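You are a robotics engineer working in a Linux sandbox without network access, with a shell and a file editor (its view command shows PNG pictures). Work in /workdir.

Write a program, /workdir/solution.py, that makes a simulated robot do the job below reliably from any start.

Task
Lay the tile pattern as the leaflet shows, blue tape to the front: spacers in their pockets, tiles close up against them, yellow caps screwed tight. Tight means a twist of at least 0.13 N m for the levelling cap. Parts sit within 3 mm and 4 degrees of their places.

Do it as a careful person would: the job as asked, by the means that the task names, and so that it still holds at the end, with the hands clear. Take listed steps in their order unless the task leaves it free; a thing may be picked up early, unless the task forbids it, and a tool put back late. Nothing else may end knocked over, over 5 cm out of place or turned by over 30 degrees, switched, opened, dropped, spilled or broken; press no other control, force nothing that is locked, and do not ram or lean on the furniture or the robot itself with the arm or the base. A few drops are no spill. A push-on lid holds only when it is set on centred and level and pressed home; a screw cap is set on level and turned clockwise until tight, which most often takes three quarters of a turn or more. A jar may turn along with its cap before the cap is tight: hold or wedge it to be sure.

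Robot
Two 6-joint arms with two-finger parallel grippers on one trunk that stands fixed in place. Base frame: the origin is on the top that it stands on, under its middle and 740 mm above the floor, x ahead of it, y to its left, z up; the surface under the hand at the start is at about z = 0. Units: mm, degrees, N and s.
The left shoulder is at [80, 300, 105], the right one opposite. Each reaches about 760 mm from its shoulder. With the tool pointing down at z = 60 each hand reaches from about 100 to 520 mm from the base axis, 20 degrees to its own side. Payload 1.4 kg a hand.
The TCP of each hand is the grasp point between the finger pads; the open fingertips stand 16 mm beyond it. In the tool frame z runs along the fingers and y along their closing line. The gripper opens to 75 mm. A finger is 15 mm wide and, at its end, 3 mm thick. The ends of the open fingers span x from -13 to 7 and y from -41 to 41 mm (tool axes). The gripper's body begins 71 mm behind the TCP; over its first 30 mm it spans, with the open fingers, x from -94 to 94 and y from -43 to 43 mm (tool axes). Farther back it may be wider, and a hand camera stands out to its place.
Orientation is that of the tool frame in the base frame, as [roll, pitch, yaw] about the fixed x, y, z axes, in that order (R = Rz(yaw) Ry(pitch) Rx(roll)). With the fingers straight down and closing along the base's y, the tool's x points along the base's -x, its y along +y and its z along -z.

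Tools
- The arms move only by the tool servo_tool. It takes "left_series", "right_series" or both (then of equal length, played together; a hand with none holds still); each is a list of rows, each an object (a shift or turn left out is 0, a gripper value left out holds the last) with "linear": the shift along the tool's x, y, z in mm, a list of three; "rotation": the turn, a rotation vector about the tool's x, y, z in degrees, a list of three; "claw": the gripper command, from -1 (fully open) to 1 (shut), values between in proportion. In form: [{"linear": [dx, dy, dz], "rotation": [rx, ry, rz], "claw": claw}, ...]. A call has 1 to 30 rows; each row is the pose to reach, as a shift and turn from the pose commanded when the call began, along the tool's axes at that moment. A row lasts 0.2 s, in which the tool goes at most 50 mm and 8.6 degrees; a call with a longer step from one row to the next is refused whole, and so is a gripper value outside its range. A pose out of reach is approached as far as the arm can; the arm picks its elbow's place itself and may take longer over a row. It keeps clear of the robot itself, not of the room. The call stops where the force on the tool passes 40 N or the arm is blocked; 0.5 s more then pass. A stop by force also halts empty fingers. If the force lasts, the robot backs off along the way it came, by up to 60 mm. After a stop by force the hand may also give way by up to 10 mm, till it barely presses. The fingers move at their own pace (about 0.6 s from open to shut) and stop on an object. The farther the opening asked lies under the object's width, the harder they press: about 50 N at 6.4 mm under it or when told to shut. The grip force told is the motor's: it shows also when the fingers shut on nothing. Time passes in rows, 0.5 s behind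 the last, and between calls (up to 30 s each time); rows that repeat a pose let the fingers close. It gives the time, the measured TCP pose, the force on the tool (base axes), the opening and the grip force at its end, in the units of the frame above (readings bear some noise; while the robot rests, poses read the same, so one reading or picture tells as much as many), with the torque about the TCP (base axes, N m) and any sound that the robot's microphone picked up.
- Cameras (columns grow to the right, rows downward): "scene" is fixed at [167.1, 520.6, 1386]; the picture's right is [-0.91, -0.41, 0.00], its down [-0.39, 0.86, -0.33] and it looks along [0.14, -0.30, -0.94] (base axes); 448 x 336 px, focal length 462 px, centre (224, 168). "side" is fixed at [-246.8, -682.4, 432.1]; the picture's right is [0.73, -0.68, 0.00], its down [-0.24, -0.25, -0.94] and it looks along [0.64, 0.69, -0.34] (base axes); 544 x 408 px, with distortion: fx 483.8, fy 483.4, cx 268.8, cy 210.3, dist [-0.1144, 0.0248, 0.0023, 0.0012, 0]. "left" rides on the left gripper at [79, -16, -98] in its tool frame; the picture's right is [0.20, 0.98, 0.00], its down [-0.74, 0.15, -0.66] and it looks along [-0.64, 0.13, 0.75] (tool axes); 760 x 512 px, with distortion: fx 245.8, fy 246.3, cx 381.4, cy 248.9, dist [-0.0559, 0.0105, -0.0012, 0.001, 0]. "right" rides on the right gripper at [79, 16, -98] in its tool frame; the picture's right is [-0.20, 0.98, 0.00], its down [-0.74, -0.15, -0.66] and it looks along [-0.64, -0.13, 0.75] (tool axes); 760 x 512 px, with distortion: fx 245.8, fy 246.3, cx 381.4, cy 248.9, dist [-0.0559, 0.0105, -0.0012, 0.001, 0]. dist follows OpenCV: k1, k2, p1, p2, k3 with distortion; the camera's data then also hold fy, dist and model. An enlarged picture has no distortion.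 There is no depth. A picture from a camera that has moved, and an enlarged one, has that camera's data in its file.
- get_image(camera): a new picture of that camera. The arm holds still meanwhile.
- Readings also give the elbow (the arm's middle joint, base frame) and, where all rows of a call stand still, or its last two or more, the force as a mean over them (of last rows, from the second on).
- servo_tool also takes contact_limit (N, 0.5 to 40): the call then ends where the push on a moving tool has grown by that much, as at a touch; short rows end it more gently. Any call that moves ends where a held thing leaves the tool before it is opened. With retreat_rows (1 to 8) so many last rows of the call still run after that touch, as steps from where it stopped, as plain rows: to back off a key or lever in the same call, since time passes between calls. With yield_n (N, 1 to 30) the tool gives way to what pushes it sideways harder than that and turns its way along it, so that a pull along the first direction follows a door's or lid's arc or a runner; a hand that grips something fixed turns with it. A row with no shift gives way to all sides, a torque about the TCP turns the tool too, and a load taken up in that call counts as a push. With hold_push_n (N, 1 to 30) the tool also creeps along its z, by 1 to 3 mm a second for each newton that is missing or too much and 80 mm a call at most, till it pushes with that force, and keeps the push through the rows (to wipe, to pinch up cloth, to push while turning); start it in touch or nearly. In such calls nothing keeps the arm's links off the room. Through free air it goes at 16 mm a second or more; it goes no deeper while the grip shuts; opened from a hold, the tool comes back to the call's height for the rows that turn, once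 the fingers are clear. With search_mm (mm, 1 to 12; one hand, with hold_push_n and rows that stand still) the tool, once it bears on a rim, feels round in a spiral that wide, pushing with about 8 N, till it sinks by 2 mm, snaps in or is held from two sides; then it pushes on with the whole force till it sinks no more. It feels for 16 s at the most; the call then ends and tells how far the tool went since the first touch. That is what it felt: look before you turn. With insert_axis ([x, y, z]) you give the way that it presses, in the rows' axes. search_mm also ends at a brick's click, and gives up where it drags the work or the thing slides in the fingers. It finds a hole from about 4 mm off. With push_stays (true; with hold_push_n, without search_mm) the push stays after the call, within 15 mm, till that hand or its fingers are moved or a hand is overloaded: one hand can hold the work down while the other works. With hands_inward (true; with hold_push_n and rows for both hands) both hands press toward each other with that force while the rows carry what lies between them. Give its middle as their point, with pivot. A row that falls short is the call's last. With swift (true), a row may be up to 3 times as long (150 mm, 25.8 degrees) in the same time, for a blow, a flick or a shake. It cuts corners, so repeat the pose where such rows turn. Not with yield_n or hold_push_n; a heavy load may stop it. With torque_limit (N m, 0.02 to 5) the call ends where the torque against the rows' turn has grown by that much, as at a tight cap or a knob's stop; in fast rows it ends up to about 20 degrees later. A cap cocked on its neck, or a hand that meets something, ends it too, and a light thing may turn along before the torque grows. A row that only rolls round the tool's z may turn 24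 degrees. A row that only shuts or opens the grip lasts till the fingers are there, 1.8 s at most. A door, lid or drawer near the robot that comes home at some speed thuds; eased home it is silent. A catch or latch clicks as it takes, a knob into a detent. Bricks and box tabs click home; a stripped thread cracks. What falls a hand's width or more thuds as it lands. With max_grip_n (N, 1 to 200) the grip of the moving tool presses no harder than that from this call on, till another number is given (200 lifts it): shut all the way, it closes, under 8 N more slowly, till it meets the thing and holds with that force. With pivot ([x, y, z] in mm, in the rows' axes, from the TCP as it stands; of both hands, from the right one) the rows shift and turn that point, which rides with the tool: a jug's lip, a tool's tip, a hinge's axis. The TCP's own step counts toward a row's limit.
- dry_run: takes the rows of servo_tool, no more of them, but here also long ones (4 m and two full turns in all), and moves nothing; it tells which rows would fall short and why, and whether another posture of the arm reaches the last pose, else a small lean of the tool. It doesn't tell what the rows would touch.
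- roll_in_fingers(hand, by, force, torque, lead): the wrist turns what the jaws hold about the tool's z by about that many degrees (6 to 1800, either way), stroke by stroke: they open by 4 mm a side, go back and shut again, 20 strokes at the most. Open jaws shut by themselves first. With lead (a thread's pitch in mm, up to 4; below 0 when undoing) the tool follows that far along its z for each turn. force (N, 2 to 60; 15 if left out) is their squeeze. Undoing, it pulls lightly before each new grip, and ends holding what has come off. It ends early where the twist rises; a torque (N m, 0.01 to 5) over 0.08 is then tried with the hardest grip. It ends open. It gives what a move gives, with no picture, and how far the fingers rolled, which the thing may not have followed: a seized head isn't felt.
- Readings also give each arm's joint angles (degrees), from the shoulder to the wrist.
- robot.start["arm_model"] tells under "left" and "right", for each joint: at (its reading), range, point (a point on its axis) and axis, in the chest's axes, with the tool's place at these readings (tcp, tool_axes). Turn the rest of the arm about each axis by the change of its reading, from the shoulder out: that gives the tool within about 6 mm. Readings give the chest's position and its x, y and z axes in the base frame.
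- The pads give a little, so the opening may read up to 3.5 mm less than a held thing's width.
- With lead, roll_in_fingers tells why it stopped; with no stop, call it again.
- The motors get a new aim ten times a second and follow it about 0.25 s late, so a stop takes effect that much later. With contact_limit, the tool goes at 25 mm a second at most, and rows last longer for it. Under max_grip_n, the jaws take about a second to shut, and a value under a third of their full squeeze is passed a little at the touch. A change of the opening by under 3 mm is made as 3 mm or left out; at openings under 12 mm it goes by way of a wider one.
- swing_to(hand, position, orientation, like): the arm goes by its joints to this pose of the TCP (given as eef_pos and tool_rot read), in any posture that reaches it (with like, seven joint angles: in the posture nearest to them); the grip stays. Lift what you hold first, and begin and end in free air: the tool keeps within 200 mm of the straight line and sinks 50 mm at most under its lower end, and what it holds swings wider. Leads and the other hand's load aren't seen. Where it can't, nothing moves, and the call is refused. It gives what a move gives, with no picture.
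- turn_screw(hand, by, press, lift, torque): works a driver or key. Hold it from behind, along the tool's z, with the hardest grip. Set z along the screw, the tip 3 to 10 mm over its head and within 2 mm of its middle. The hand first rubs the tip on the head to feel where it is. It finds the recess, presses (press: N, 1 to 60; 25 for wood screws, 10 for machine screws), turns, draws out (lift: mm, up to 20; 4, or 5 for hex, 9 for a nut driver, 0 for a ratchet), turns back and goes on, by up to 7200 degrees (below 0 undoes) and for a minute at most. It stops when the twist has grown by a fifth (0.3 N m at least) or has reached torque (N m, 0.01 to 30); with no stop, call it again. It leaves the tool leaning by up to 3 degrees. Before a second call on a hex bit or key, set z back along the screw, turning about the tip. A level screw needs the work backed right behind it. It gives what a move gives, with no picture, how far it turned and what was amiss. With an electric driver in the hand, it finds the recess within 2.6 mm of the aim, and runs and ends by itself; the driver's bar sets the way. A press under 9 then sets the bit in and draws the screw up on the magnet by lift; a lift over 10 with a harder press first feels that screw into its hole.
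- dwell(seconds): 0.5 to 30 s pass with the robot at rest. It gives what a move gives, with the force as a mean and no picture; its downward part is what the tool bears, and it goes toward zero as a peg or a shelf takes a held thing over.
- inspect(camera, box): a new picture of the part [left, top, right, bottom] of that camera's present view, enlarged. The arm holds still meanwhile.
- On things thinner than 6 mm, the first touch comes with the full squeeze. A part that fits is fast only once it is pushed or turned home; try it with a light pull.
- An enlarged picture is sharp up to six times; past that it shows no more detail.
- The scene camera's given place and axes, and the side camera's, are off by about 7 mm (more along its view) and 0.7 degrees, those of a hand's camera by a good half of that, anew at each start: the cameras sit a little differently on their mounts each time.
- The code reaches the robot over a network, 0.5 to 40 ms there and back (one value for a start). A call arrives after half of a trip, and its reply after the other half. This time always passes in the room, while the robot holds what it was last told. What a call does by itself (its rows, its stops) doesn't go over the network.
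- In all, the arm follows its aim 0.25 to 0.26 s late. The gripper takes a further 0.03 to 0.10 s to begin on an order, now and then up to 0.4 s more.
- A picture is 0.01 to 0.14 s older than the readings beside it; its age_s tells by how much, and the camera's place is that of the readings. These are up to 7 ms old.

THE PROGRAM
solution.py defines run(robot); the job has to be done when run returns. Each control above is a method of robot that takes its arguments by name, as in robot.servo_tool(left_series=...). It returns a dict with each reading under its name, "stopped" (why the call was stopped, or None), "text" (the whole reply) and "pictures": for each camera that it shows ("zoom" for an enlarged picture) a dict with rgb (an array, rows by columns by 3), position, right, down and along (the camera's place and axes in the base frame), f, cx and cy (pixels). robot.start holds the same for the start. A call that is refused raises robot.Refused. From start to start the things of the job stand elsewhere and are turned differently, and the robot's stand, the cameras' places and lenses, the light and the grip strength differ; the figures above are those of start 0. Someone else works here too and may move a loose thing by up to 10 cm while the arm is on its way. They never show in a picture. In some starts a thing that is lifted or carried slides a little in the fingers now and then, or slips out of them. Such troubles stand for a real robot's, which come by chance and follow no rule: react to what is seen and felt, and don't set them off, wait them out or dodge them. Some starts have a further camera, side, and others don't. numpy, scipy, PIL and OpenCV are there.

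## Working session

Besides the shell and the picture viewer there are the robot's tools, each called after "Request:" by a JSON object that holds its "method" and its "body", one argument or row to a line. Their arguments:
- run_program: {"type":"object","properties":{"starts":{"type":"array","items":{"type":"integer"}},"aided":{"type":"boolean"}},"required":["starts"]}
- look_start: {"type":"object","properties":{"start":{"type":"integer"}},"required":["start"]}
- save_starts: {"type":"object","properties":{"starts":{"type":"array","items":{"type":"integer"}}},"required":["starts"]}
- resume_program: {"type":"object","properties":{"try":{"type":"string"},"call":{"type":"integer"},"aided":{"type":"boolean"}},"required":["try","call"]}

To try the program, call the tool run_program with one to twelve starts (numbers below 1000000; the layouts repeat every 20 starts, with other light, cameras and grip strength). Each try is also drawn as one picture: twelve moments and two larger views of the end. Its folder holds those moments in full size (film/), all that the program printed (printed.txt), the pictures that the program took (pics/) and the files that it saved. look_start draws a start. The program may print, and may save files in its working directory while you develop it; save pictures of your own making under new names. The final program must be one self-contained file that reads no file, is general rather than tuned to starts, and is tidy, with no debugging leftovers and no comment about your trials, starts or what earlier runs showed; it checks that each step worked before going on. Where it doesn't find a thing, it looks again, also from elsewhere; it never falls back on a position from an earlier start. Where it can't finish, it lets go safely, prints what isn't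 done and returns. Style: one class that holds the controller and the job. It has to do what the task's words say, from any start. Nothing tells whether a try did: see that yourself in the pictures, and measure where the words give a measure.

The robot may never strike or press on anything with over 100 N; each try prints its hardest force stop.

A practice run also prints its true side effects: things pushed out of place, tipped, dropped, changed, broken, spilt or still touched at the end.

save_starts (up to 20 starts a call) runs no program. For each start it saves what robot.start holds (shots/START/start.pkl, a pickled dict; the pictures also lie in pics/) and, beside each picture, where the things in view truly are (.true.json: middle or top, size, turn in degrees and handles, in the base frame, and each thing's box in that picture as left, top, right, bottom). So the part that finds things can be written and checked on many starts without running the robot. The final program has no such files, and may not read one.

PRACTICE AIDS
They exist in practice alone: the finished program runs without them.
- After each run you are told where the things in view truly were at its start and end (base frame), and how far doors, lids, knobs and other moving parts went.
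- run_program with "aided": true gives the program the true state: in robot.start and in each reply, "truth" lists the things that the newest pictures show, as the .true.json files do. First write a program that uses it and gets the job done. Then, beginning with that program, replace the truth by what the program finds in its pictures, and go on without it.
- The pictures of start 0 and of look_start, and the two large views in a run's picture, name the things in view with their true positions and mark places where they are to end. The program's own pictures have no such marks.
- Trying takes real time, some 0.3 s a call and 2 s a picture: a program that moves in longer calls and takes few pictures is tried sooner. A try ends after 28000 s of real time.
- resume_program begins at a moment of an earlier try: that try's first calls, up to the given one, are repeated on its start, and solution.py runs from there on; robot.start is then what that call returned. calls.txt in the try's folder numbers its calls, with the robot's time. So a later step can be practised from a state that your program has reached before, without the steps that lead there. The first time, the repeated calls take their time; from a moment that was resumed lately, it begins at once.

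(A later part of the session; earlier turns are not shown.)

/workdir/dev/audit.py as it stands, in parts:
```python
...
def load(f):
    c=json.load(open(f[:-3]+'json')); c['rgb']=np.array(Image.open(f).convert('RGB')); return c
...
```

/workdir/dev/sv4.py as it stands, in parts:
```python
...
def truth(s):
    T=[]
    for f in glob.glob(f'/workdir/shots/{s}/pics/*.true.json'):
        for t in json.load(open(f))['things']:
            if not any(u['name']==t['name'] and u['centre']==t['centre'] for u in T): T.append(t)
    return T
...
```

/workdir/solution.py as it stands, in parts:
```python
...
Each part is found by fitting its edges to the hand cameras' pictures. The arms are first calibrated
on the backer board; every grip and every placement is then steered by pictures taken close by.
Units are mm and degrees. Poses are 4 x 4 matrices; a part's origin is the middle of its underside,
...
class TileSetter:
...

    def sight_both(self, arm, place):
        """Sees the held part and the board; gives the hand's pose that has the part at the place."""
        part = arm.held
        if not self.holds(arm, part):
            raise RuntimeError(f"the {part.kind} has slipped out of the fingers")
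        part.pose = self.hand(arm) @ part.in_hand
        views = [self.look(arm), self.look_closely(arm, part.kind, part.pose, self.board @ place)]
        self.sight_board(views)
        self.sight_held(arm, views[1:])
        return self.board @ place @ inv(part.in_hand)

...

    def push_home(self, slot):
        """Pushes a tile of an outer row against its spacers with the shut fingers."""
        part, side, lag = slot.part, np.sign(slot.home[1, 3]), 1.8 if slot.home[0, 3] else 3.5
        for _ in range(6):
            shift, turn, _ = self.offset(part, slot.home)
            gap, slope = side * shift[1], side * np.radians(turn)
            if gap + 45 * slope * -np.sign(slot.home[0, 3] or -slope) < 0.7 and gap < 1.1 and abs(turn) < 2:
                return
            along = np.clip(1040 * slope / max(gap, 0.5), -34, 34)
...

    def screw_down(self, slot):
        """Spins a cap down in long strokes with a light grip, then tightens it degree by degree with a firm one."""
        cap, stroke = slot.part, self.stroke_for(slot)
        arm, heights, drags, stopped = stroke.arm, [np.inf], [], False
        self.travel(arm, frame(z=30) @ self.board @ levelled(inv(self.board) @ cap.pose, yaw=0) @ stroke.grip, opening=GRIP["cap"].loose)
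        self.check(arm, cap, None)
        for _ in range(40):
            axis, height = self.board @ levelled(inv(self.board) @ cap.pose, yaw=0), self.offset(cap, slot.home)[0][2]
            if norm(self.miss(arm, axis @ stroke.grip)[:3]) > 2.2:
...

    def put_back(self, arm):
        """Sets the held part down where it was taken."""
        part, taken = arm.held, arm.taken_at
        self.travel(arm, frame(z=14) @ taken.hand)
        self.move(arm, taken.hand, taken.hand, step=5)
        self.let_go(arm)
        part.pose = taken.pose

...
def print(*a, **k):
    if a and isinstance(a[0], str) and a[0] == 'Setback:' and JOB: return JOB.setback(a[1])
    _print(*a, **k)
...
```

```bash
cd /workdir && cp tmp/solution_030.py solution.py && cat > dev/nudge.py <<'E'
import sys,pickle,numpy as np
# python3 dev/nudge.py RUN... : time course of each slot's tile (u,v offset, turn) with the function in which it changed
for run in sys.argv[1:]:
    T=pickle.load(open(f'runs/{run}/truth.pkl','rb')); board=None; hist={}
    for n,stack,things in T:
        things=things['things'] if isinstance(things,dict) else things
        for t in things:
            if t['name']=='backer board': board=t
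        if not board: continue
        c,s=np.cos(np.radians(board['yaw'])),np.sin(np.radians(board['yaw']))
        for t in things:
            if t['name']!='glazed tile' or t['centre'][2]>29.5 or t['centre'][2]<28: continue
            d=np.array(t['centre'][:2])-board['centre'][:2]; u,v=c*d[0]+s*d[1],-s*d[0]+c*d[1]; U,V=round(u/104)*104,round(v/54)*54
            if abs(U)>104 or abs(V)>54 or np.hypot(u-U,v-V)>9: continue
            st=(round(u-U),round(v-V),round((t['yaw']-board['yaw']+90)%180-90)); h=hist.setdefault((V,U),[])
            if not h or h[-1][2]!=st: h.append((n,[f for f in stack if f in('push_home','lower','let_go','aim','take','check','screw_down','spin','tighten','sight_both','travel','put_back')][-2:],st))
    print(run)
    for k,h in sorted(hist.items(),key=lambda x:x[1][0][0]): print('  ',k[::-1],' '.join('%d:%s%s'%(n,'/'.join(x[:4] for x in f),str(st).replace(' ','')) for n,f,st in h)[:420])
E
python3 dev/nudge.py 032_start402 032_start522 032_start408 032_start515 032_start538 032_start403
```

```text
032_start402
   (-104, 0) 158:lowe/lowe(0,0,0) 207:let_(0,-1,0) 490:spin/spin(-1,-1,0) 501:tigh/tigh(0,-1,0) 713:lowe/lowe(0,0,0) 736:spin/spin(0,0,1) 745:spin/spin(0,0,0) 758:spin/spin(0,0,1)
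   (104, 0) 174:lowe/lowe(-1,1,0) 508:tigh/tigh(0,1,0) 588:spin/spin(0,1,1) 639:spin/spin(0,0,1)
   (0, 0) 191:let_(-1,0,0) 397:let_(-1,1,0) 451:spin/spin(0,0,1) 659:spin/spin(0,0,0) 680:spin/spin(0,0,1) 686:tigh/tigh(0,0,0) 715:let_(-1,0,0) 724:spin/spin(0,0,0)
   (-104, 54) 206:lowe/lowe(0,4,0) 219:push(0,2,0) 225:push(0,1,0) 231:push(1,0,0) 232:push(0,0,0) 397:let_(0,1,0) 441:lowe/lowe(0,0,0) 503:tigh/tigh(0,1,0)
   (104, 54) 248:lowe/lowe(-1,6,0) 258:push(-1,4,0) 268:push(-1,3,0) 284:push(-1,1,0) 504:tigh/tigh(0,1,0)
   (0, 54) 299:let_(0,5,0) 306:push(0,2,0) 307:push(0,1,0) 319:push(0,0,0)
   (-104, -54) 334:let_(0,-6,0) 341:push(0,-2,0) 348:push(0,-1,0) 589:scre(0,0,0) 595:tigh/tigh(0,-1,0) 597:tigh/tigh(0,0,0) 774:tigh/tigh(-1,0,0)
   (104, -54) 362:lowe/lowe(0,-5,0) 369:push(0,-2,0) 375:push(0,-1,0) 381:push(0,0,0)
   (0, -54) 396:lowe/lowe(0,-4,0) 404:push(0,1,0) 544:spin/spin(0,0,0) 554:spin/spin(0,1,0) 560:spin/spin(0,0,0) 599:tigh/tigh(-1,0,0) 763:spin/spin(0,0,0)
032_start522
   (-104, 0) 159:let_(0,1,0) 342:take/take(-1,1,0) 358:push(0,1,0) 380:lowe/lowe(-1,1,0) 610:spin/spin(0,1,-1) 611:spin/spin(0,1,0) 615:spin/spin(0,1,-1) 616:spin/spin(0,1,0) 621:spin/spin(-1,1,0) 625:spin/spin(0,0,-1) 626:spin/spin(-1,1,0) 630:spin/spin(0,1,-1) 631:spin/spin(-1,1,0) 635:spin/spin(0,1,0) 636:spin/spin(-1,1,0) 640:spin/spin(0,1,-1) 641:spin/spin(-1,1,0)
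   (104, 0) 176:lowe/lowe(0,1,0) 314:let_(0,0,0) 680:lowe/lowe(0,0,1) 705:spin/spin(0,0,0) 706:spin/spin(0,0,1) 710:spin/spin(0,0,0) 766:spin/spin(0,0,1)
   (0, 0) 200:lowe/lowe(-1,1,0) 606:spin/spin(-1,0,0) 616:spin/spin(0,0,0) 726:spin/spin(0,0,1) 816:spin/spin(-1,0,1) 863:lowe/lowe(-1,0,0) 864:lowe/lowe(-1,1,0) 876:spin/spin(0,1,0)
   (-104, 54) 216:lowe/lowe(-1,6,0) 227:push(0,4,0) 233:push(0,3,0) 239:push(0,1,0)
   (104, 54) 313:lowe/lowe(0,5,0) 322:push(-1,3,0) 323:push(-1,2,0) 334:push(-1,1,0) 766:spin/spin(0,1,0)
   (0, 54) 350:lowe/lowe(-1,6,0) 351:let_(-1,7,0) 358:push(-1,3,0) 365:push(0,1,0) 640:spin/spin(0,0,0) 732:tigh/tigh(0,1,0)
   (-104, -54) 380:lowe/lowe(-1,-4,0) 387:push(-1,-1,0) 393:push(-1,0,0) 399:push(-1,1,0) 880:spin/spin(-1,1,-1) 881:spin/spin(-1,1,0) 901:spin/spin(-1,1,-1) 912:spin/spin(-1,1,0)
   (104, -54) 414:lowe/lowe(0,-5,0) 421:push(0,-2,0) 427:push(0,0,0)
   (0, -54) 559:lowe/lowe(-1,-5,0) 566:push(-1,1,1) 606:spin/spin(-1,1,0) 680:lowe/lowe(-1,0,-1) 912:spin/spin(-1,-1,-1)
032_start408
   (-104, 0) 134:lowe/lowe(0,0,0)
   (104, 0) 151:let_(0,0,0) 447:lowe/lowe(0,0,-1) 457:spin/spin(0,0,0) 463:spin/spin(0,0,-1) 468:spin/spin(0,0,0) 491:spin/spin(1,0,0)
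   (0, 0) 168:lowe/lowe(0,0,0) 245:let_(0,-1,0) 323:let_(0,1,0) 362:lowe/lowe(0,0,1) 555:spin/spin(0,0,0) 654:spin/spin(1,0,0)
   (-104, 54) 184:lowe/lowe(0,6,0) 193:push(0,3,0) 199:push(0,0,0) 666:tigh/tigh(1,0,0)
   (104, 54) 215:lowe/lowe(0,7,0) 223:push(0,2,-1) 230:push(0,0,0) 566:spin/spin(0,0,1) 571:spin/spin(0,0,0) 576:spin/spin(0,0,1) 654:spin/spin(0,0,0) 663:tigh/tigh(1,0,0)
   (0, 54) 244:lowe/lowe(0,6,0) 245:let_(0,5,0) 251:push(1,0,-1) 257:push(1,-1,0) 323:let_(1,0,0) 555:spin/spin(0,0,0)
   (-104, -54) 272:lowe/lowe(1,-5,0) 279:push(1,0,0) 539:spin/spin(0,0,0)
   (104, -54) 296:lowe/lowe(0,-5,0) 304:push(0,-1,0) 310:push(0,0,0)
   (0, -54) 323:let_(1,-3,0) 329:push(1,-1,0) 335:push(1,1,0) 362:lowe/lowe(1,0,0) 447:lowe/lowe(1,1,0) 456:spin/spin(1,0,0) 457:spin/spin(0,0,0)
032_start515
   (-104, 0) 157:lowe/lowe(0,0,0) 458:spin/spin(0,0,1) 468:spin/spin(0,0,0) 691:spin/spin(-1,0,0) 709:tigh/tigh(0,0,0)
   (104, 0) 174:let_(-1,1,0) 240:let_(-1,0,0) 343:let_(0,1,1) 576:lowe/lowe(0,2,1) 593:spin/spin(0,1,1) 597:spin/spin(0,2,1) 666:spin/spin(0,1,1) 710:tigh/tigh(0,1,2)
   (0, 0) 194:lowe/lowe(-1,1,0) 433:spin/spin(0,1,0) 510:spin/spin(0,0,1) 587:spin/spin(0,0,0) 592:spin/spin(0,0,1) 675:spin/spin(0,0,0)
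   (-104, 54) 209:lowe/lowe(-1,5,0) 210:let_(0,5,0) 219:push(0,2,0) 225:push(0,0,0) 515:spin/spin(0,1,0)
   (104, 54) 240:let_(-1,5,0) 247:push(-1,2,0) 257:push(-1,1,0) 271:push(-1,0,0) 536:scre(-1,1,0) 545:spin/spin(0,1,0) 554:tigh/tigh(0,0,0)
   (0, 54) 287:lowe/lowe(0,5,0) 297:push(0,0,0)
   (-104, -54) 313:lowe/lowe(0,-6,0) 320:push(0,-2,1) 326:push(0,1,0) 432:spin/spin(0,1,-1) 433:spin/spin(0,1,0)
   (104, -54) 343:let_(0,-3,0) 352:push(0,-1,0) 358:push(0,0,0) 623:spin/spin(0,0,1) 632:tigh/tigh(0,0,0)
   (0, -54) 371:let_(0,-5,0) 380:push(0,0,1) 576:lowe/lowe(0,0,0) 623:spin/spin(-1,0,0)
032_start538
   (-104, 0) 180:lowe/lowe(1,-1,0) 465:spin/spin(0,-1,0) 593:tigh/tigh(0,0,0) 702:lowe/lowe(0,0,1)
   (104, 0) 195:lowe/lowe(0,0,0) 384:let_(0,1,0) 556:spin/spin(0,0,0) 668:spin/spin(0,0,1)
   (0, 0) 231:lowe/lowe(0,0,0) 455:lowe/lowe(1,0,0) 550:spin/spin(0,0,0) 679:tigh/tigh(-1,0,0) 702:lowe/lowe(0,0,0)
   (-104, 54) 246:lowe/lowe(0,5,0) 254:push(0,3,0) 260:push(0,0,0) 455:lowe/lowe(0,1,2) 485:spin/spin(0,1,1)
   (104, 54) 275:lowe/lowe(0,6,0) 285:push(0,2,-1) 297:push(0,1,-1) 303:push(0,1,0) 311:push(0,0,0) 610:lowe/lowe(1,0,0) 725:spin/spin(0,0,0) 776:tigh/tigh(1,0,0)
   (0, 54) 325:lowe/lowe(0,5,0) 335:push(1,2,0) 336:push(0,1,0) 341:push(1,0,0) 384:let_(0,0,0) 455:lowe/lowe(1,0,0) 464:spin/spin(0,0,0) 513:tigh/tigh(1,0,0) 610:lowe/lowe(1,1,1) 642:spin/spin(0,1,0)
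   (-104, -54) 356:lowe/lowe(0,-6,0) 363:push(0,-2,0) 369:push(0,0,0) 747:spin/spin(-1,0,0)
   (104, -54) 383:lowe/lowe(0,-4,0) 391:push(0,-1,0)
   (0, -54) 412:let_(0,-5,0) 418:push(0,-1,1) 424:push(0,1,0) 501:spin/spin(0,0,0) 581:spin/spin(-1,0,0) 702:lowe/lowe(0,0,0) 714:spin/spin(-1,0,0) 752:spin/spin(0,0,0)
032_start403
   (-104, 0) 186:lowe/lowe(1,-1,0) 309:put_/trav(-1,-1,0) 511:spin/spin(0,0,1)
   (104, 0) 203:lowe/lowe(0,-2,0) 654:lowe/lowe(0,-1,-1) 709:tigh/tigh(0,-2,-1) 713:tigh/tigh(0,-2,0)
   (0, 0) 219:lowe/lowe(0,-1,0) 362:lowe/lowe(0,0,0) 363:let_(0,-1,0) 520:spin/spin(0,-1,-1) 653:lowe/lowe(0,-1,0) 654:lowe/lowe(0,0,0) 760:spin/spin(0,-1,0) 779:spin/spin(-1,-1,0)
   (-104, 54) 234:lowe/lowe(0,5,0) 241:push(0,3,0) 247:push(0,1,0) 253:push(1,0,0) 309:put_/trav(0,0,-1) 362:lowe/lowe(0,0,0) 586:spin/spin(0,1,0)
   (104, 54) 269:let_(0,3,-1) 275:push(0,1,-1) 283:push(0,0,-1) 289:push(0,-1,-1) 295:push(0,-2,0) 308:aim/aim(0,-2,-1) 630:tigh/tigh(1,-2,-1) 729:lowe/lowe(0,-1,-1) 740:spin/spin(1,-1,-1) 788:tigh/tigh(1,-2,-1) 793:scre(1,-2,0)
   (0, 54) 362:lowe/lowe(-1,3,0) 369:push(0,-1,-1) 586:spin/spin(0,-1,0) 595:spin/spin(0,-1,-1) 611:spin/spin(1,-1,-1) 615:spin/spin(1,0,-1) 760:spin/spin(0,0,-1) 761:spin/spin(1,0,-1)
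   (-104, -54) 384:lowe/lowe(0,-6,0) 385:let_(0,-7,0) 391:push(0,-1,0) 397:push(0,1,-1) 501:lowe/lowe(-1,0,-1) 557:tigh/tigh(-1,0,0) 695:spin/spin(-1,1,0) 790:tigh/tigh(-1,1,-1)
   (104, -54) 412:lowe/lowe(0,-7,0) 421:push(0,-5,0) 427:push(0,-2,0) 433:push(0,-1,0) 700:spin/spin(0,-2,0)
   (0, -54) 448:lowe/lowe(-1,-6,0) 449:let_(-1,-6,-1) 455:push(-1,-1,-1) 501:lowe/lowe(-1,-1,0)
```

```bash
cd /workdir && cat dev/n.sh; echo 403; sh dev/n.sh 032_start403 296 372 all | cut -c1-210; echo 516; sh dev/n.sh 032_start516 330 395 all | cut -c1-210
```

```text
# sh dev/n.sh RUN from to [all]
cd /workdir; awk -v a=$2 -v b=$3 '{n=substr($1,2)+0} n>=a&&n<=b' runs/$1/notes.txt | (if [ -z "$4" ]; then grep -v "aim x\|  sight\|  check\|  lower"; else cat; fi) | cut -c1-${5:-170}
403
[298 564s]   check q 0.57 0.69 103.5 53.6 -0.4 0.2 -0.0 -179.9
[298 564s]   done -0.3 -0.2 -0.0 0.1 0.0
[298 564s] bring red 354.0 505.9 left cost 3 lean 0 to 0.0 59.0 0.0 
[302 579s]   aim x1 -0.3 -0.1 -0.4 0.1 0.2 0.2
[303 581s]   took; seen off -0.0 0.1 -0.1 -0.7 -0.4 -0.1 width 49.2
[307 589s]   sight q 0.45 0.64 inhand 2.5 -0.4 -1.9 -1.8 -14.6 -0.4 | board -8.5 8.5 14.1 2.4 2.0 0.1 | off 13.5 -9.5 17.9 -3.6 -17.0 -0.5 | F 2.4 -1.8 10.9
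[308 596s] SETBACK the hand is held up
[313 608s] bring red 356.5 371.3 left cost 5 lean 0 to 0.0 59.0 0.0 
[317 620s]   aim x1 1.7 -0.7 0.3 0.2 0.0 0.2
[318 621s]   took; seen off 6.2 -0.5 1.7 0.6 -0.6 1.6 width 49.2
[321 626s]   sight q 0.78 0.78 inhand -1.0 0.2 0.4 0.5 -0.0 0.0 | board -1.5 0.6 1.2 0.2 -0.2 0.3 | off -4.3 1.6 14.8 1.1 0.1 -0.2 | F -0.2 0.4 -0.2
[323 633s]   aim x2 -0.3 0.1 1.5 0.0 -0.1 0.4
[329 638s]   sight q 0.48 0.77 inhand 0.6 0.0 0.4 -0.0 -6.4 0.0 | board 0.6 -1.0 -0.1 -0.2 0.2 -0.1 | off 3.1 -3.2 12.3 0.0 -6.4 -0.3 | F -1.0 1.4 -0.4
[337 651s]   sight q 0.69 0.78 inhand 0.5 -0.0 0.3 -0.1 -6.3 0.1 | board 0.9 0.3 -0.1 -0.0 -0.1 0.0 | off 1.6 1.1 12.4 -0.0 -6.6 -0.3 | F -2.4 2.0 -1.3
[342 663s]   lower (13, -4, 6.4) calls 19 -1.5 0.4 1.9 -0.5 -0.4 0.2 F 0.7 -1.6 7.1
[346 666s]   check q 0.37 0.70 1.0 57.9 2.6 -2.6 -4.0 -179.7
[346 666s] SETBACK the tile does not sit in its place
[347 671s] bring red 418.3 120.1 left cost 57 lean 0 to 0.0 59.0 0.0 
[350 677s]   aim x1 0.2 0.3 1.0 0.2 -0.0 0.0
[351 678s]   took; seen off 0.9 -0.5 0.1 0.7 -0.1 0.0 width 49.2
[354 681s]   sight q 0.82 0.82 inhand -0.2 0.0 -0.6 -1.4 -0.7 0.1 | board -0.4 0.3 0.5 0.4 -0.1 0.0 | off -1.3 0.4 14.4 -0.8 -1.0 0.1 | F 1.6 -0.8 -0.2
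[355 687s]   aim x1 -0.1 0.7 1.4 0.2 0.0 0.1
[361 692s]   sight q 0.81 0.81 inhand 0.0 -0.0 0.1 -0.0 -0.5 -0.0 | board -0.8 -0.8 0.1 -0.3 0.3 0.0 | off -2.6 -2.2 11.0 0.4 -0.4 -0.5 | F -2.2 1.2 -1.2
[362 705s]   lower (13, -4, 6.4) calls 7 -0.3 0.5 -0.9 -0.3 0.3 0.1 F 1.0 -1.5 4.6
[366 708s]   check q 0.46 0.56 -0.4 57.5 -0.8 -0.3 -0.1 -179.9
[368 715s]   aim x1 0.1 0.5 0.5 0.1 0.1 0.1
[372 718s]   check q 0.50 0.67 -0.5 54.0 -0.5 0.1 0.1 180.0
[372 718s]   done -0.2 0.0 0.0 -0.0 0.0
[372 718s] bring red 354.1 505.9 left cost 1 lean 0 to -104.0 -59.0 0.0 
516
[331 646s]   aim x3 0.8 0.1 1.2 -0.0 0.2 0.0
[332 648s]   lower (13, -4, 6.4) calls 1 -0.7 1.0 -0.1 0.2 -0.0 0.1 F 1.2 -2.0 0.9
[336 650s]   check q 0.59 0.77 -103.4 -60.9 -0.2 -0.1 0.1 -180.0
[341 660s]   aim x4 1.2 -0.5 1.9 0.3 0.2 0.1
[345 664s]   check q 0.37 0.49 -103.0 -58.4 -0.6 0.2 -0.1 177.6
[349 674s]   aim x3 -0.2 -0.3 0.0 0.1 -0.0 0.0
[353 678s]   check q 0.60 0.75 -103.9 -58.6 -0.1 0.1 -0.1 177.9
[355 682s]   aim x1 -0.4 -0.6 -0.3 -0.3 0.1 0.1
[359 686s]   check q 0.61 0.75 -103.9 -58.4 -0.1 0.1 -0.1 177.8
[361 690s]   aim x1 -0.4 -0.5 -1.0 -0.3 0.0 0.0
[365 694s]   check q 0.59 0.76 -103.9 -58.4 -0.1 0.1 -0.1 177.7
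[367 698s]   aim x1 -0.4 -1.0 -0.8 -0.1 -0.1 0.1
[371 702s]   check q 0.61 0.76 -103.9 -58.3 -0.1 0.1 -0.0 177.7
[373 706s]   aim x1 -1.0 -0.9 -0.2 -0.2 0.1 0.1
[377 710s]   check q 0.59 0.76 -103.9 -58.3 -0.1 0.1 -0.0 177.8
[377 710s] SETBACK the tile is not home
[379 715s]   aim x1 -0.6 -0.0 -0.5 0.0 -0.1 0.0
[383 718s]   check q 0.61 0.77 -103.9 -58.3 -0.1 0.1 -0.0 177.8
[386 724s]   aim x2 0.3 -0.0 0.9 0.2 -0.0 0.0
[390 728s]   check q 0.60 0.76 -103.9 -58.3 -0.1 0.1 -0.1 177.8
[392 732s]   aim x1 0.4 -0.7 1.2 -0.2 0.2 0.1
```

```bash
cd /workdir && echo 522; sh dev/n.sh 032_start522 240 316 all | cut -c1-210; sh dev/n.sh 032_start522 428 566 all | cut -c1-170; echo 538; sh dev/n.sh 032_start538 145 232 all | cut -c1-210
```

```text
522
[242 458s]   check q 0.57 0.57 -103.2 54.2 0.6 -0.1 0.1 0.1
[242 458s]   done 0.4 0.1 0.0 0.0 0.0
[242 458s] bring cream 492.3 -213.8 right cost 5 lean 0 to 104.0 59.0 0.0 
[249 477s]   aim x4 0.8 0.6 1.4 -0.3 0.0 0.1
[250 479s]   took; seen off -0.5 -1.7 -1.1 0.1 0.5 -0.0 width 49.1
[254 489s]   sight q 0.69 0.69 inhand 0.6 -0.0 0.1 -0.4 -0.1 -0.1 | board 2.0 -0.1 0.8 0.2 0.3 -0.4 | off -1.0 -1.0 11.1 -1.5 -0.8 -0.2 | F 0.0 1.3 -0.4
[256 494s]   aim x2 -0.2 -0.1 1.3 0.2 -0.1 -0.3
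[262 499s]   sight q 0.68 0.68 inhand 0.0 0.0 -0.0 -0.0 -0.1 0.0 | board -0.5 -1.0 -0.5 0.0 -0.1 0.2 | off 0.4 0.4 12.8 0.1 -0.4 -0.3 | F 4.3 0.9 -1.0
[270 510s]   sight q 0.69 0.69 inhand 0.0 -0.0 0.0 0.0 -0.2 -0.0 | board -0.6 -0.7 -0.6 -0.2 0.0 0.1 | off 1.7 1.4 14.2 0.3 -0.4 -0.4 | F -0.9 0.1 -0.8
[278 520s]   sight q 0.68 0.68 inhand 0.0 0.0 -0.0 -0.0 -0.0 0.0 | board -0.1 0.7 0.6 0.1 -0.1 -0.0 | off 0.3 -2.6 11.5 -0.3 0.0 0.5 | F 1.5 0.3 -0.7
[286 532s]   sight q 0.70 0.70 inhand 0.0 -0.0 -0.1 -0.0 -0.1 -0.0 | board 0.2 0.3 -0.1 0.0 -0.0 -0.1 | off -0.2 -1.7 11.4 -0.2 -0.3 0.4 | F 2.1 0.7 -1.1
[288 538s]   lower (13, -4, 6.4) calls 32 0.5 -3.1 9.4 -0.5 -0.0 -0.1 F 0.3 -0.1 -0.6
[288 538s] SETBACK the tile does not go down
[293 552s] bring cream 493.4 -214.4 right cost 8 lean 0 to 104.0 59.0 0.0 
[297 564s]   aim x1 0.1 -0.6 0.7 0.3 0.2 -0.2
[298 566s]   took; seen off 2.3 0.5 -0.2 -0.4 -0.8 0.1 width 49.1
[299 568s] SETBACK stopped in row 6 (right hand): the held thing left the tool; the commanded pose is now the measured one
[302 573s] survey 491.7 -209.3 0 17 missing []
[302 573s] bring cream 490.6 -213.5 right cost 20 lean 0 to 104.0 59.0 0.0 
[305 588s]   aim x1 -1.6 0.3 -0.1 -0.1 -0.4 -0.1
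[306 589s]   took; seen off -0.4 -1.4 0.7 0.7 0.5 0.1 width 49.1
[310 599s]   sight q 0.69 0.69 inhand 0.7 -0.0 -0.1 -1.0 0.0 -0.1 | board 0.0 -0.6 -0.0 -0.1 0.0 0.1 | off -1.2 -1.5 15.5 -1.5 0.0 -0.2 | F 1.4 -0.4 -0.3
[312 604s]   aim x2 -0.2 -0.1 -1.0 -0.0 0.2 -0.0
[313 606s]   lower (13, -4, 6.4) calls 1 -0.2 -0.1 1.7 0.2 0.2 -0.0 F 2.6 -0.4 4.1
[430 804s]   check q 0.61 0.66 104.6 -54.4 0.4 0.1 -0.1 -0.1
[430 804s]   done 0.3 -0.2 0.0 -0.0 0.0
[430 804s] bring green 284.1 -214.5 right cost 6 lean 4 to 0.0 -59.0 0.0 
[434 817s]   aim x1 -0.5 -0.3 0.7 0.1 -0.0 -0.0
[435 819s]   took; seen off 2.0 -2.2 0.4 -0.1 -0.8 0.4 width 49.1
[436 820s] SETBACK stopped in row 4 (right hand): the held thing left the tool; the commanded pose is now the measured one
[439 826s] survey 285.5 -213.2 0 17 missing []
[439 826s] bring green 284.4 -213.6 right cost 10 lean 4 to 0.0 -59.0 0.0 
[442 839s]   aim x1 0.3 -1.2 0.3 0.1 0.1 0.2
[443 841s]   took; seen off 1.0 -1.3 1.0 -0.3 0.1 0.1 width 49.1
[444 842s] SETBACK stopped in row 5 (right hand): the held thing left the tool; the commanded pose is now the measured one
[450 846s] survey 288.8 -214.4 0 17 missing ['green']
[456 869s] survey 288.8 -214.4 65 17 missing ['green']
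[462 893s] survey 288.8 -214.4 -65 17 missing ['green']
[468 916s] survey 240.0 -237.7 0 17 missing ['green']
[474 937s] survey 370.0 -237.7 0 17 missing ['green']
[480 960s] survey 240.0 -97.7 0 18 missing ['green']
[486 980s] survey 319.8 -83.4 70 18 missing ['green']
[492 1003s] survey 319.8 -83.4 -70 18 missing ['green']
[498 1024s] survey 370.0 -97.7 0 18 missing ['green']
[504 1044s] survey 240.0 -377.7 0 18 missing ['green']
[510 1066s] survey 370.0 -377.7 0 18 missing ['green']
[516 1088s] survey 500.0 -237.7 0 18 missing ['green']
[518 1110s] survey 500.0 -97.7 0 18 missing ['green']
[521 1119s] survey 240.0 42.3 0 18 missing ['green']
[524 1127s] survey 500.0 -377.7 0 18 missing ['green']
[527 1135s] survey 370.0 42.3 0 18 missing ['green']
[529 1139s] survey 500.0 42.3 0 18 missing ['green']
[531 1144s] survey 240.0 182.3 0 18 missing ['green']
[533 1147s] survey 370.0 182.3 0 18 missing ['green']
[535 1151s] survey 500.0 182.3 0 18 missing ['green']
[537 1156s] survey 240.0 322.3 0 18 missing ['green']
[539 1160s] survey 370.0 322.3 0 18 missing ['green']
[541 1164s] survey 500.0 322.3 0 18 missing ['green']
[543 1169s] survey 240.0 462.3 0 18 missing ['green']
[545 1172s] survey 370.0 462.3 0 18 missing ['green']
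[547 1176s] survey 500.0 462.3 0 18 missing ['green']
[547 1176s] bring green 286.2 -213.1 right cost 24 lean 4 to 0.0 -59.0 0.0 
[551 1187s]   aim x1 0.0 -0.7 0.5 0.0 -0.1 -0.3
[552 1189s]   took; seen off 0.9 -1.7 1.1 -0.2 0.1 -0.1 width 49.1
[556 1198s]   sight q 0.68 0.68 inhand 0.5 -0.2 0.7 -0.0 -0.4 0.4 | board -0.6 0.7 -0.2 -0.3 0.1 -0.3 | off 0.1 -2.5 15.9 -0.1 -0.5 1.3 | F -1.4 -2.4 -1.6
[558 1206s]   aim x2 -0.7 -0.1 -0.5 -0.0 -0.3 -0.1
[559 1208s]   lower (13, -4, 6.4) calls 1 -0.8 -0.2 0.5 0.1 0.2 -0.0 F 0.6 1.4 2.7
[563 1210s]   check q 0.47 0.60 -1.4 -59.5 -0.4 -0.0 0.0 -0.2
[565 1219s]   aim x1 -0.4 -0.2 -1.2 0.1 -0.1 -0.0
538
[148 291s]   check q 0.60 0.79 -51.5 27.1 -3.8 -0.1 0.0 0.1
[148 291s]   done 0.3 0.0 0.0 0.0 0.0
[148 291s] bring green 467.8 290.5 left cost 1 lean 0 to -104.0 0.0 0.0 
[150 297s] SETBACK the tile is not where it was
[156 302s] survey 467.8 290.5 0 17 missing ['green']
[159 330s] survey 494.0 -201.8 70 17 missing ['green']
[161 334s] survey 389.3 -203.7 70 17 missing ['green']
[168 343s] survey 468.0 319.6 70 17 missing []
[168 343s] bring green 259.0 305.9 left cost 5 lean 0 to -104.0 0.0 0.0 
[172 375s]   aim x1 0.3 0.1 0.4 0.1 0.1 0.1
[173 377s]   took; seen off -0.9 -0.4 0.6 -0.3 0.1 -0.4 width 49.1
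[177 386s]   sight q 0.76 0.76 inhand -0.6 0.1 -3.9 0.2 2.1 -0.1 | board 0.2 2.6 0.1 0.0 0.0 0.1 | off -2.4 -3.9 37.3 -0.2 2.6 -0.5 | F 0.1 0.5 -0.2
[178 390s]   aim x1 -1.0 0.3 1.2 -0.1 -0.2 -0.0
[179 391s]   lower (39, 28, 4.5) calls 1 -0.6 -1.2 26.0 -0.3 0.1 0.1 F -0.3 0.1 -0.9
[180 393s]   lower (13, -4, 6.4) calls 1 0.1 -0.5 -0.4 -0.2 0.0 0.1 F 0.6 0.2 5.0
[184 396s]   check q 0.63 0.73 -103.4 -0.6 -0.0 0.1 0.1 -0.1
[184 396s]   done 0.3 -0.3 0.0 -0.1 0.0
[184 396s] bring red 363.2 312.8 left cost 17 lean 16 to 104.0 0.0 0.0 
[187 403s]   aim x1 0.9 -0.2 -0.1 0.1 0.3 0.1
[188 404s]   took; seen off 0.3 -0.7 0.2 -0.1 -0.2 -0.1 width 49.0
[192 413s]   sight q 0.79 0.79 inhand -0.5 -0.1 0.5 0.2 0.2 -0.1 | board 3.5 -3.0 1.4 -0.0 -0.5 -0.7 | off -3.3 1.9 40.3 0.1 0.7 0.1 | F 4.9 -5.5 0.6
[193 417s]   aim x1 0.3 -0.7 1.4 0.2 0.0 -0.1
[194 418s]   lower (39, 28, 4.5) calls 1 -0.5 -0.5 27.7 -0.1 -0.0 0.1 F 1.5 -2.4 0.7
[195 421s]   lower (13, -4, 6.4) calls 1 -0.4 -1.1 -0.9 -0.2 0.0 0.2 F 2.1 -2.4 2.3
[199 423s]   check q 0.70 0.81 104.3 -0.3 0.1 0.0 -0.1 0.1
[199 423s]   done 0.2 -0.2 0.0 0.1 0.0
[199 423s] bring cream 466.8 420.3 left cost 1 lean 0 to 0.0 0.0 0.0 
[203 435s]   aim x1 -0.9 -0.4 -0.8 0.3 0.1 -0.0
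[204 437s]   took; seen off -0.4 5.6 -0.6 -1.4 0.2 4.0 width 49.0
[208 445s] SETBACK the tile is not seen in the fingers
[213 459s] bring cream 462.1 420.0 left cost 5 lean 0 to 0.0 0.0 0.0 
[216 468s] SETBACK the tile is not where it was
[219 474s] survey 462.1 420.0 0 17 missing []
[219 474s] bring cream 458.3 452.6 left cost 17 lean 0 to 0.0 0.0 0.0 
[222 488s]   aim x1 0.3 0.0 -0.0 -0.0 0.4 -0.0
[223 490s]   took; seen off 0.9 0.3 0.1 -0.2 -0.8 0.3 width 49.1
[227 498s]   sight q 0.83 0.83 inhand 0.1 -0.1 -0.0 0.6 -0.1 -0.1 | board -0.6 -0.2 0.0 -0.1 0.0 0.1 | off 1.8 -1.1 41.5 0.3 -0.6 -0.4 | F 0.8 -1.5 -0.9
[229 503s]   aim x2 -0.2 0.6 0.8 0.1 -0.1 -0.2
[230 505s]   lower (39, 28, 4.5) calls 1 0.4 -0.8 26.7 -0.2 0.1 0.1 F -2.6 2.4 -1.8
[231 507s]   lower (13, -4, 6.4) calls 1 0.4 -0.1 0.3 -0.0 0.1 0.3 F 1.0 -2.3 5.1
```

```bash
cd /workdir && cmp solution.py tmp/solution_030.py && echo same && wc -l solution.py && ls src && python3 -c "import ast;ast.parse(open('solution.py').read())" && grep -n "open(\|pickle\|np.load\|imread\|imwrite\|truth" solution.py | head
```

```text
same
1635 solution.py
a_head.py
b_shapes.py
c_vision.py
d_kin.py
e_motion.py
f_look.py
g_plan.py
h_work.py
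z_run.py
```

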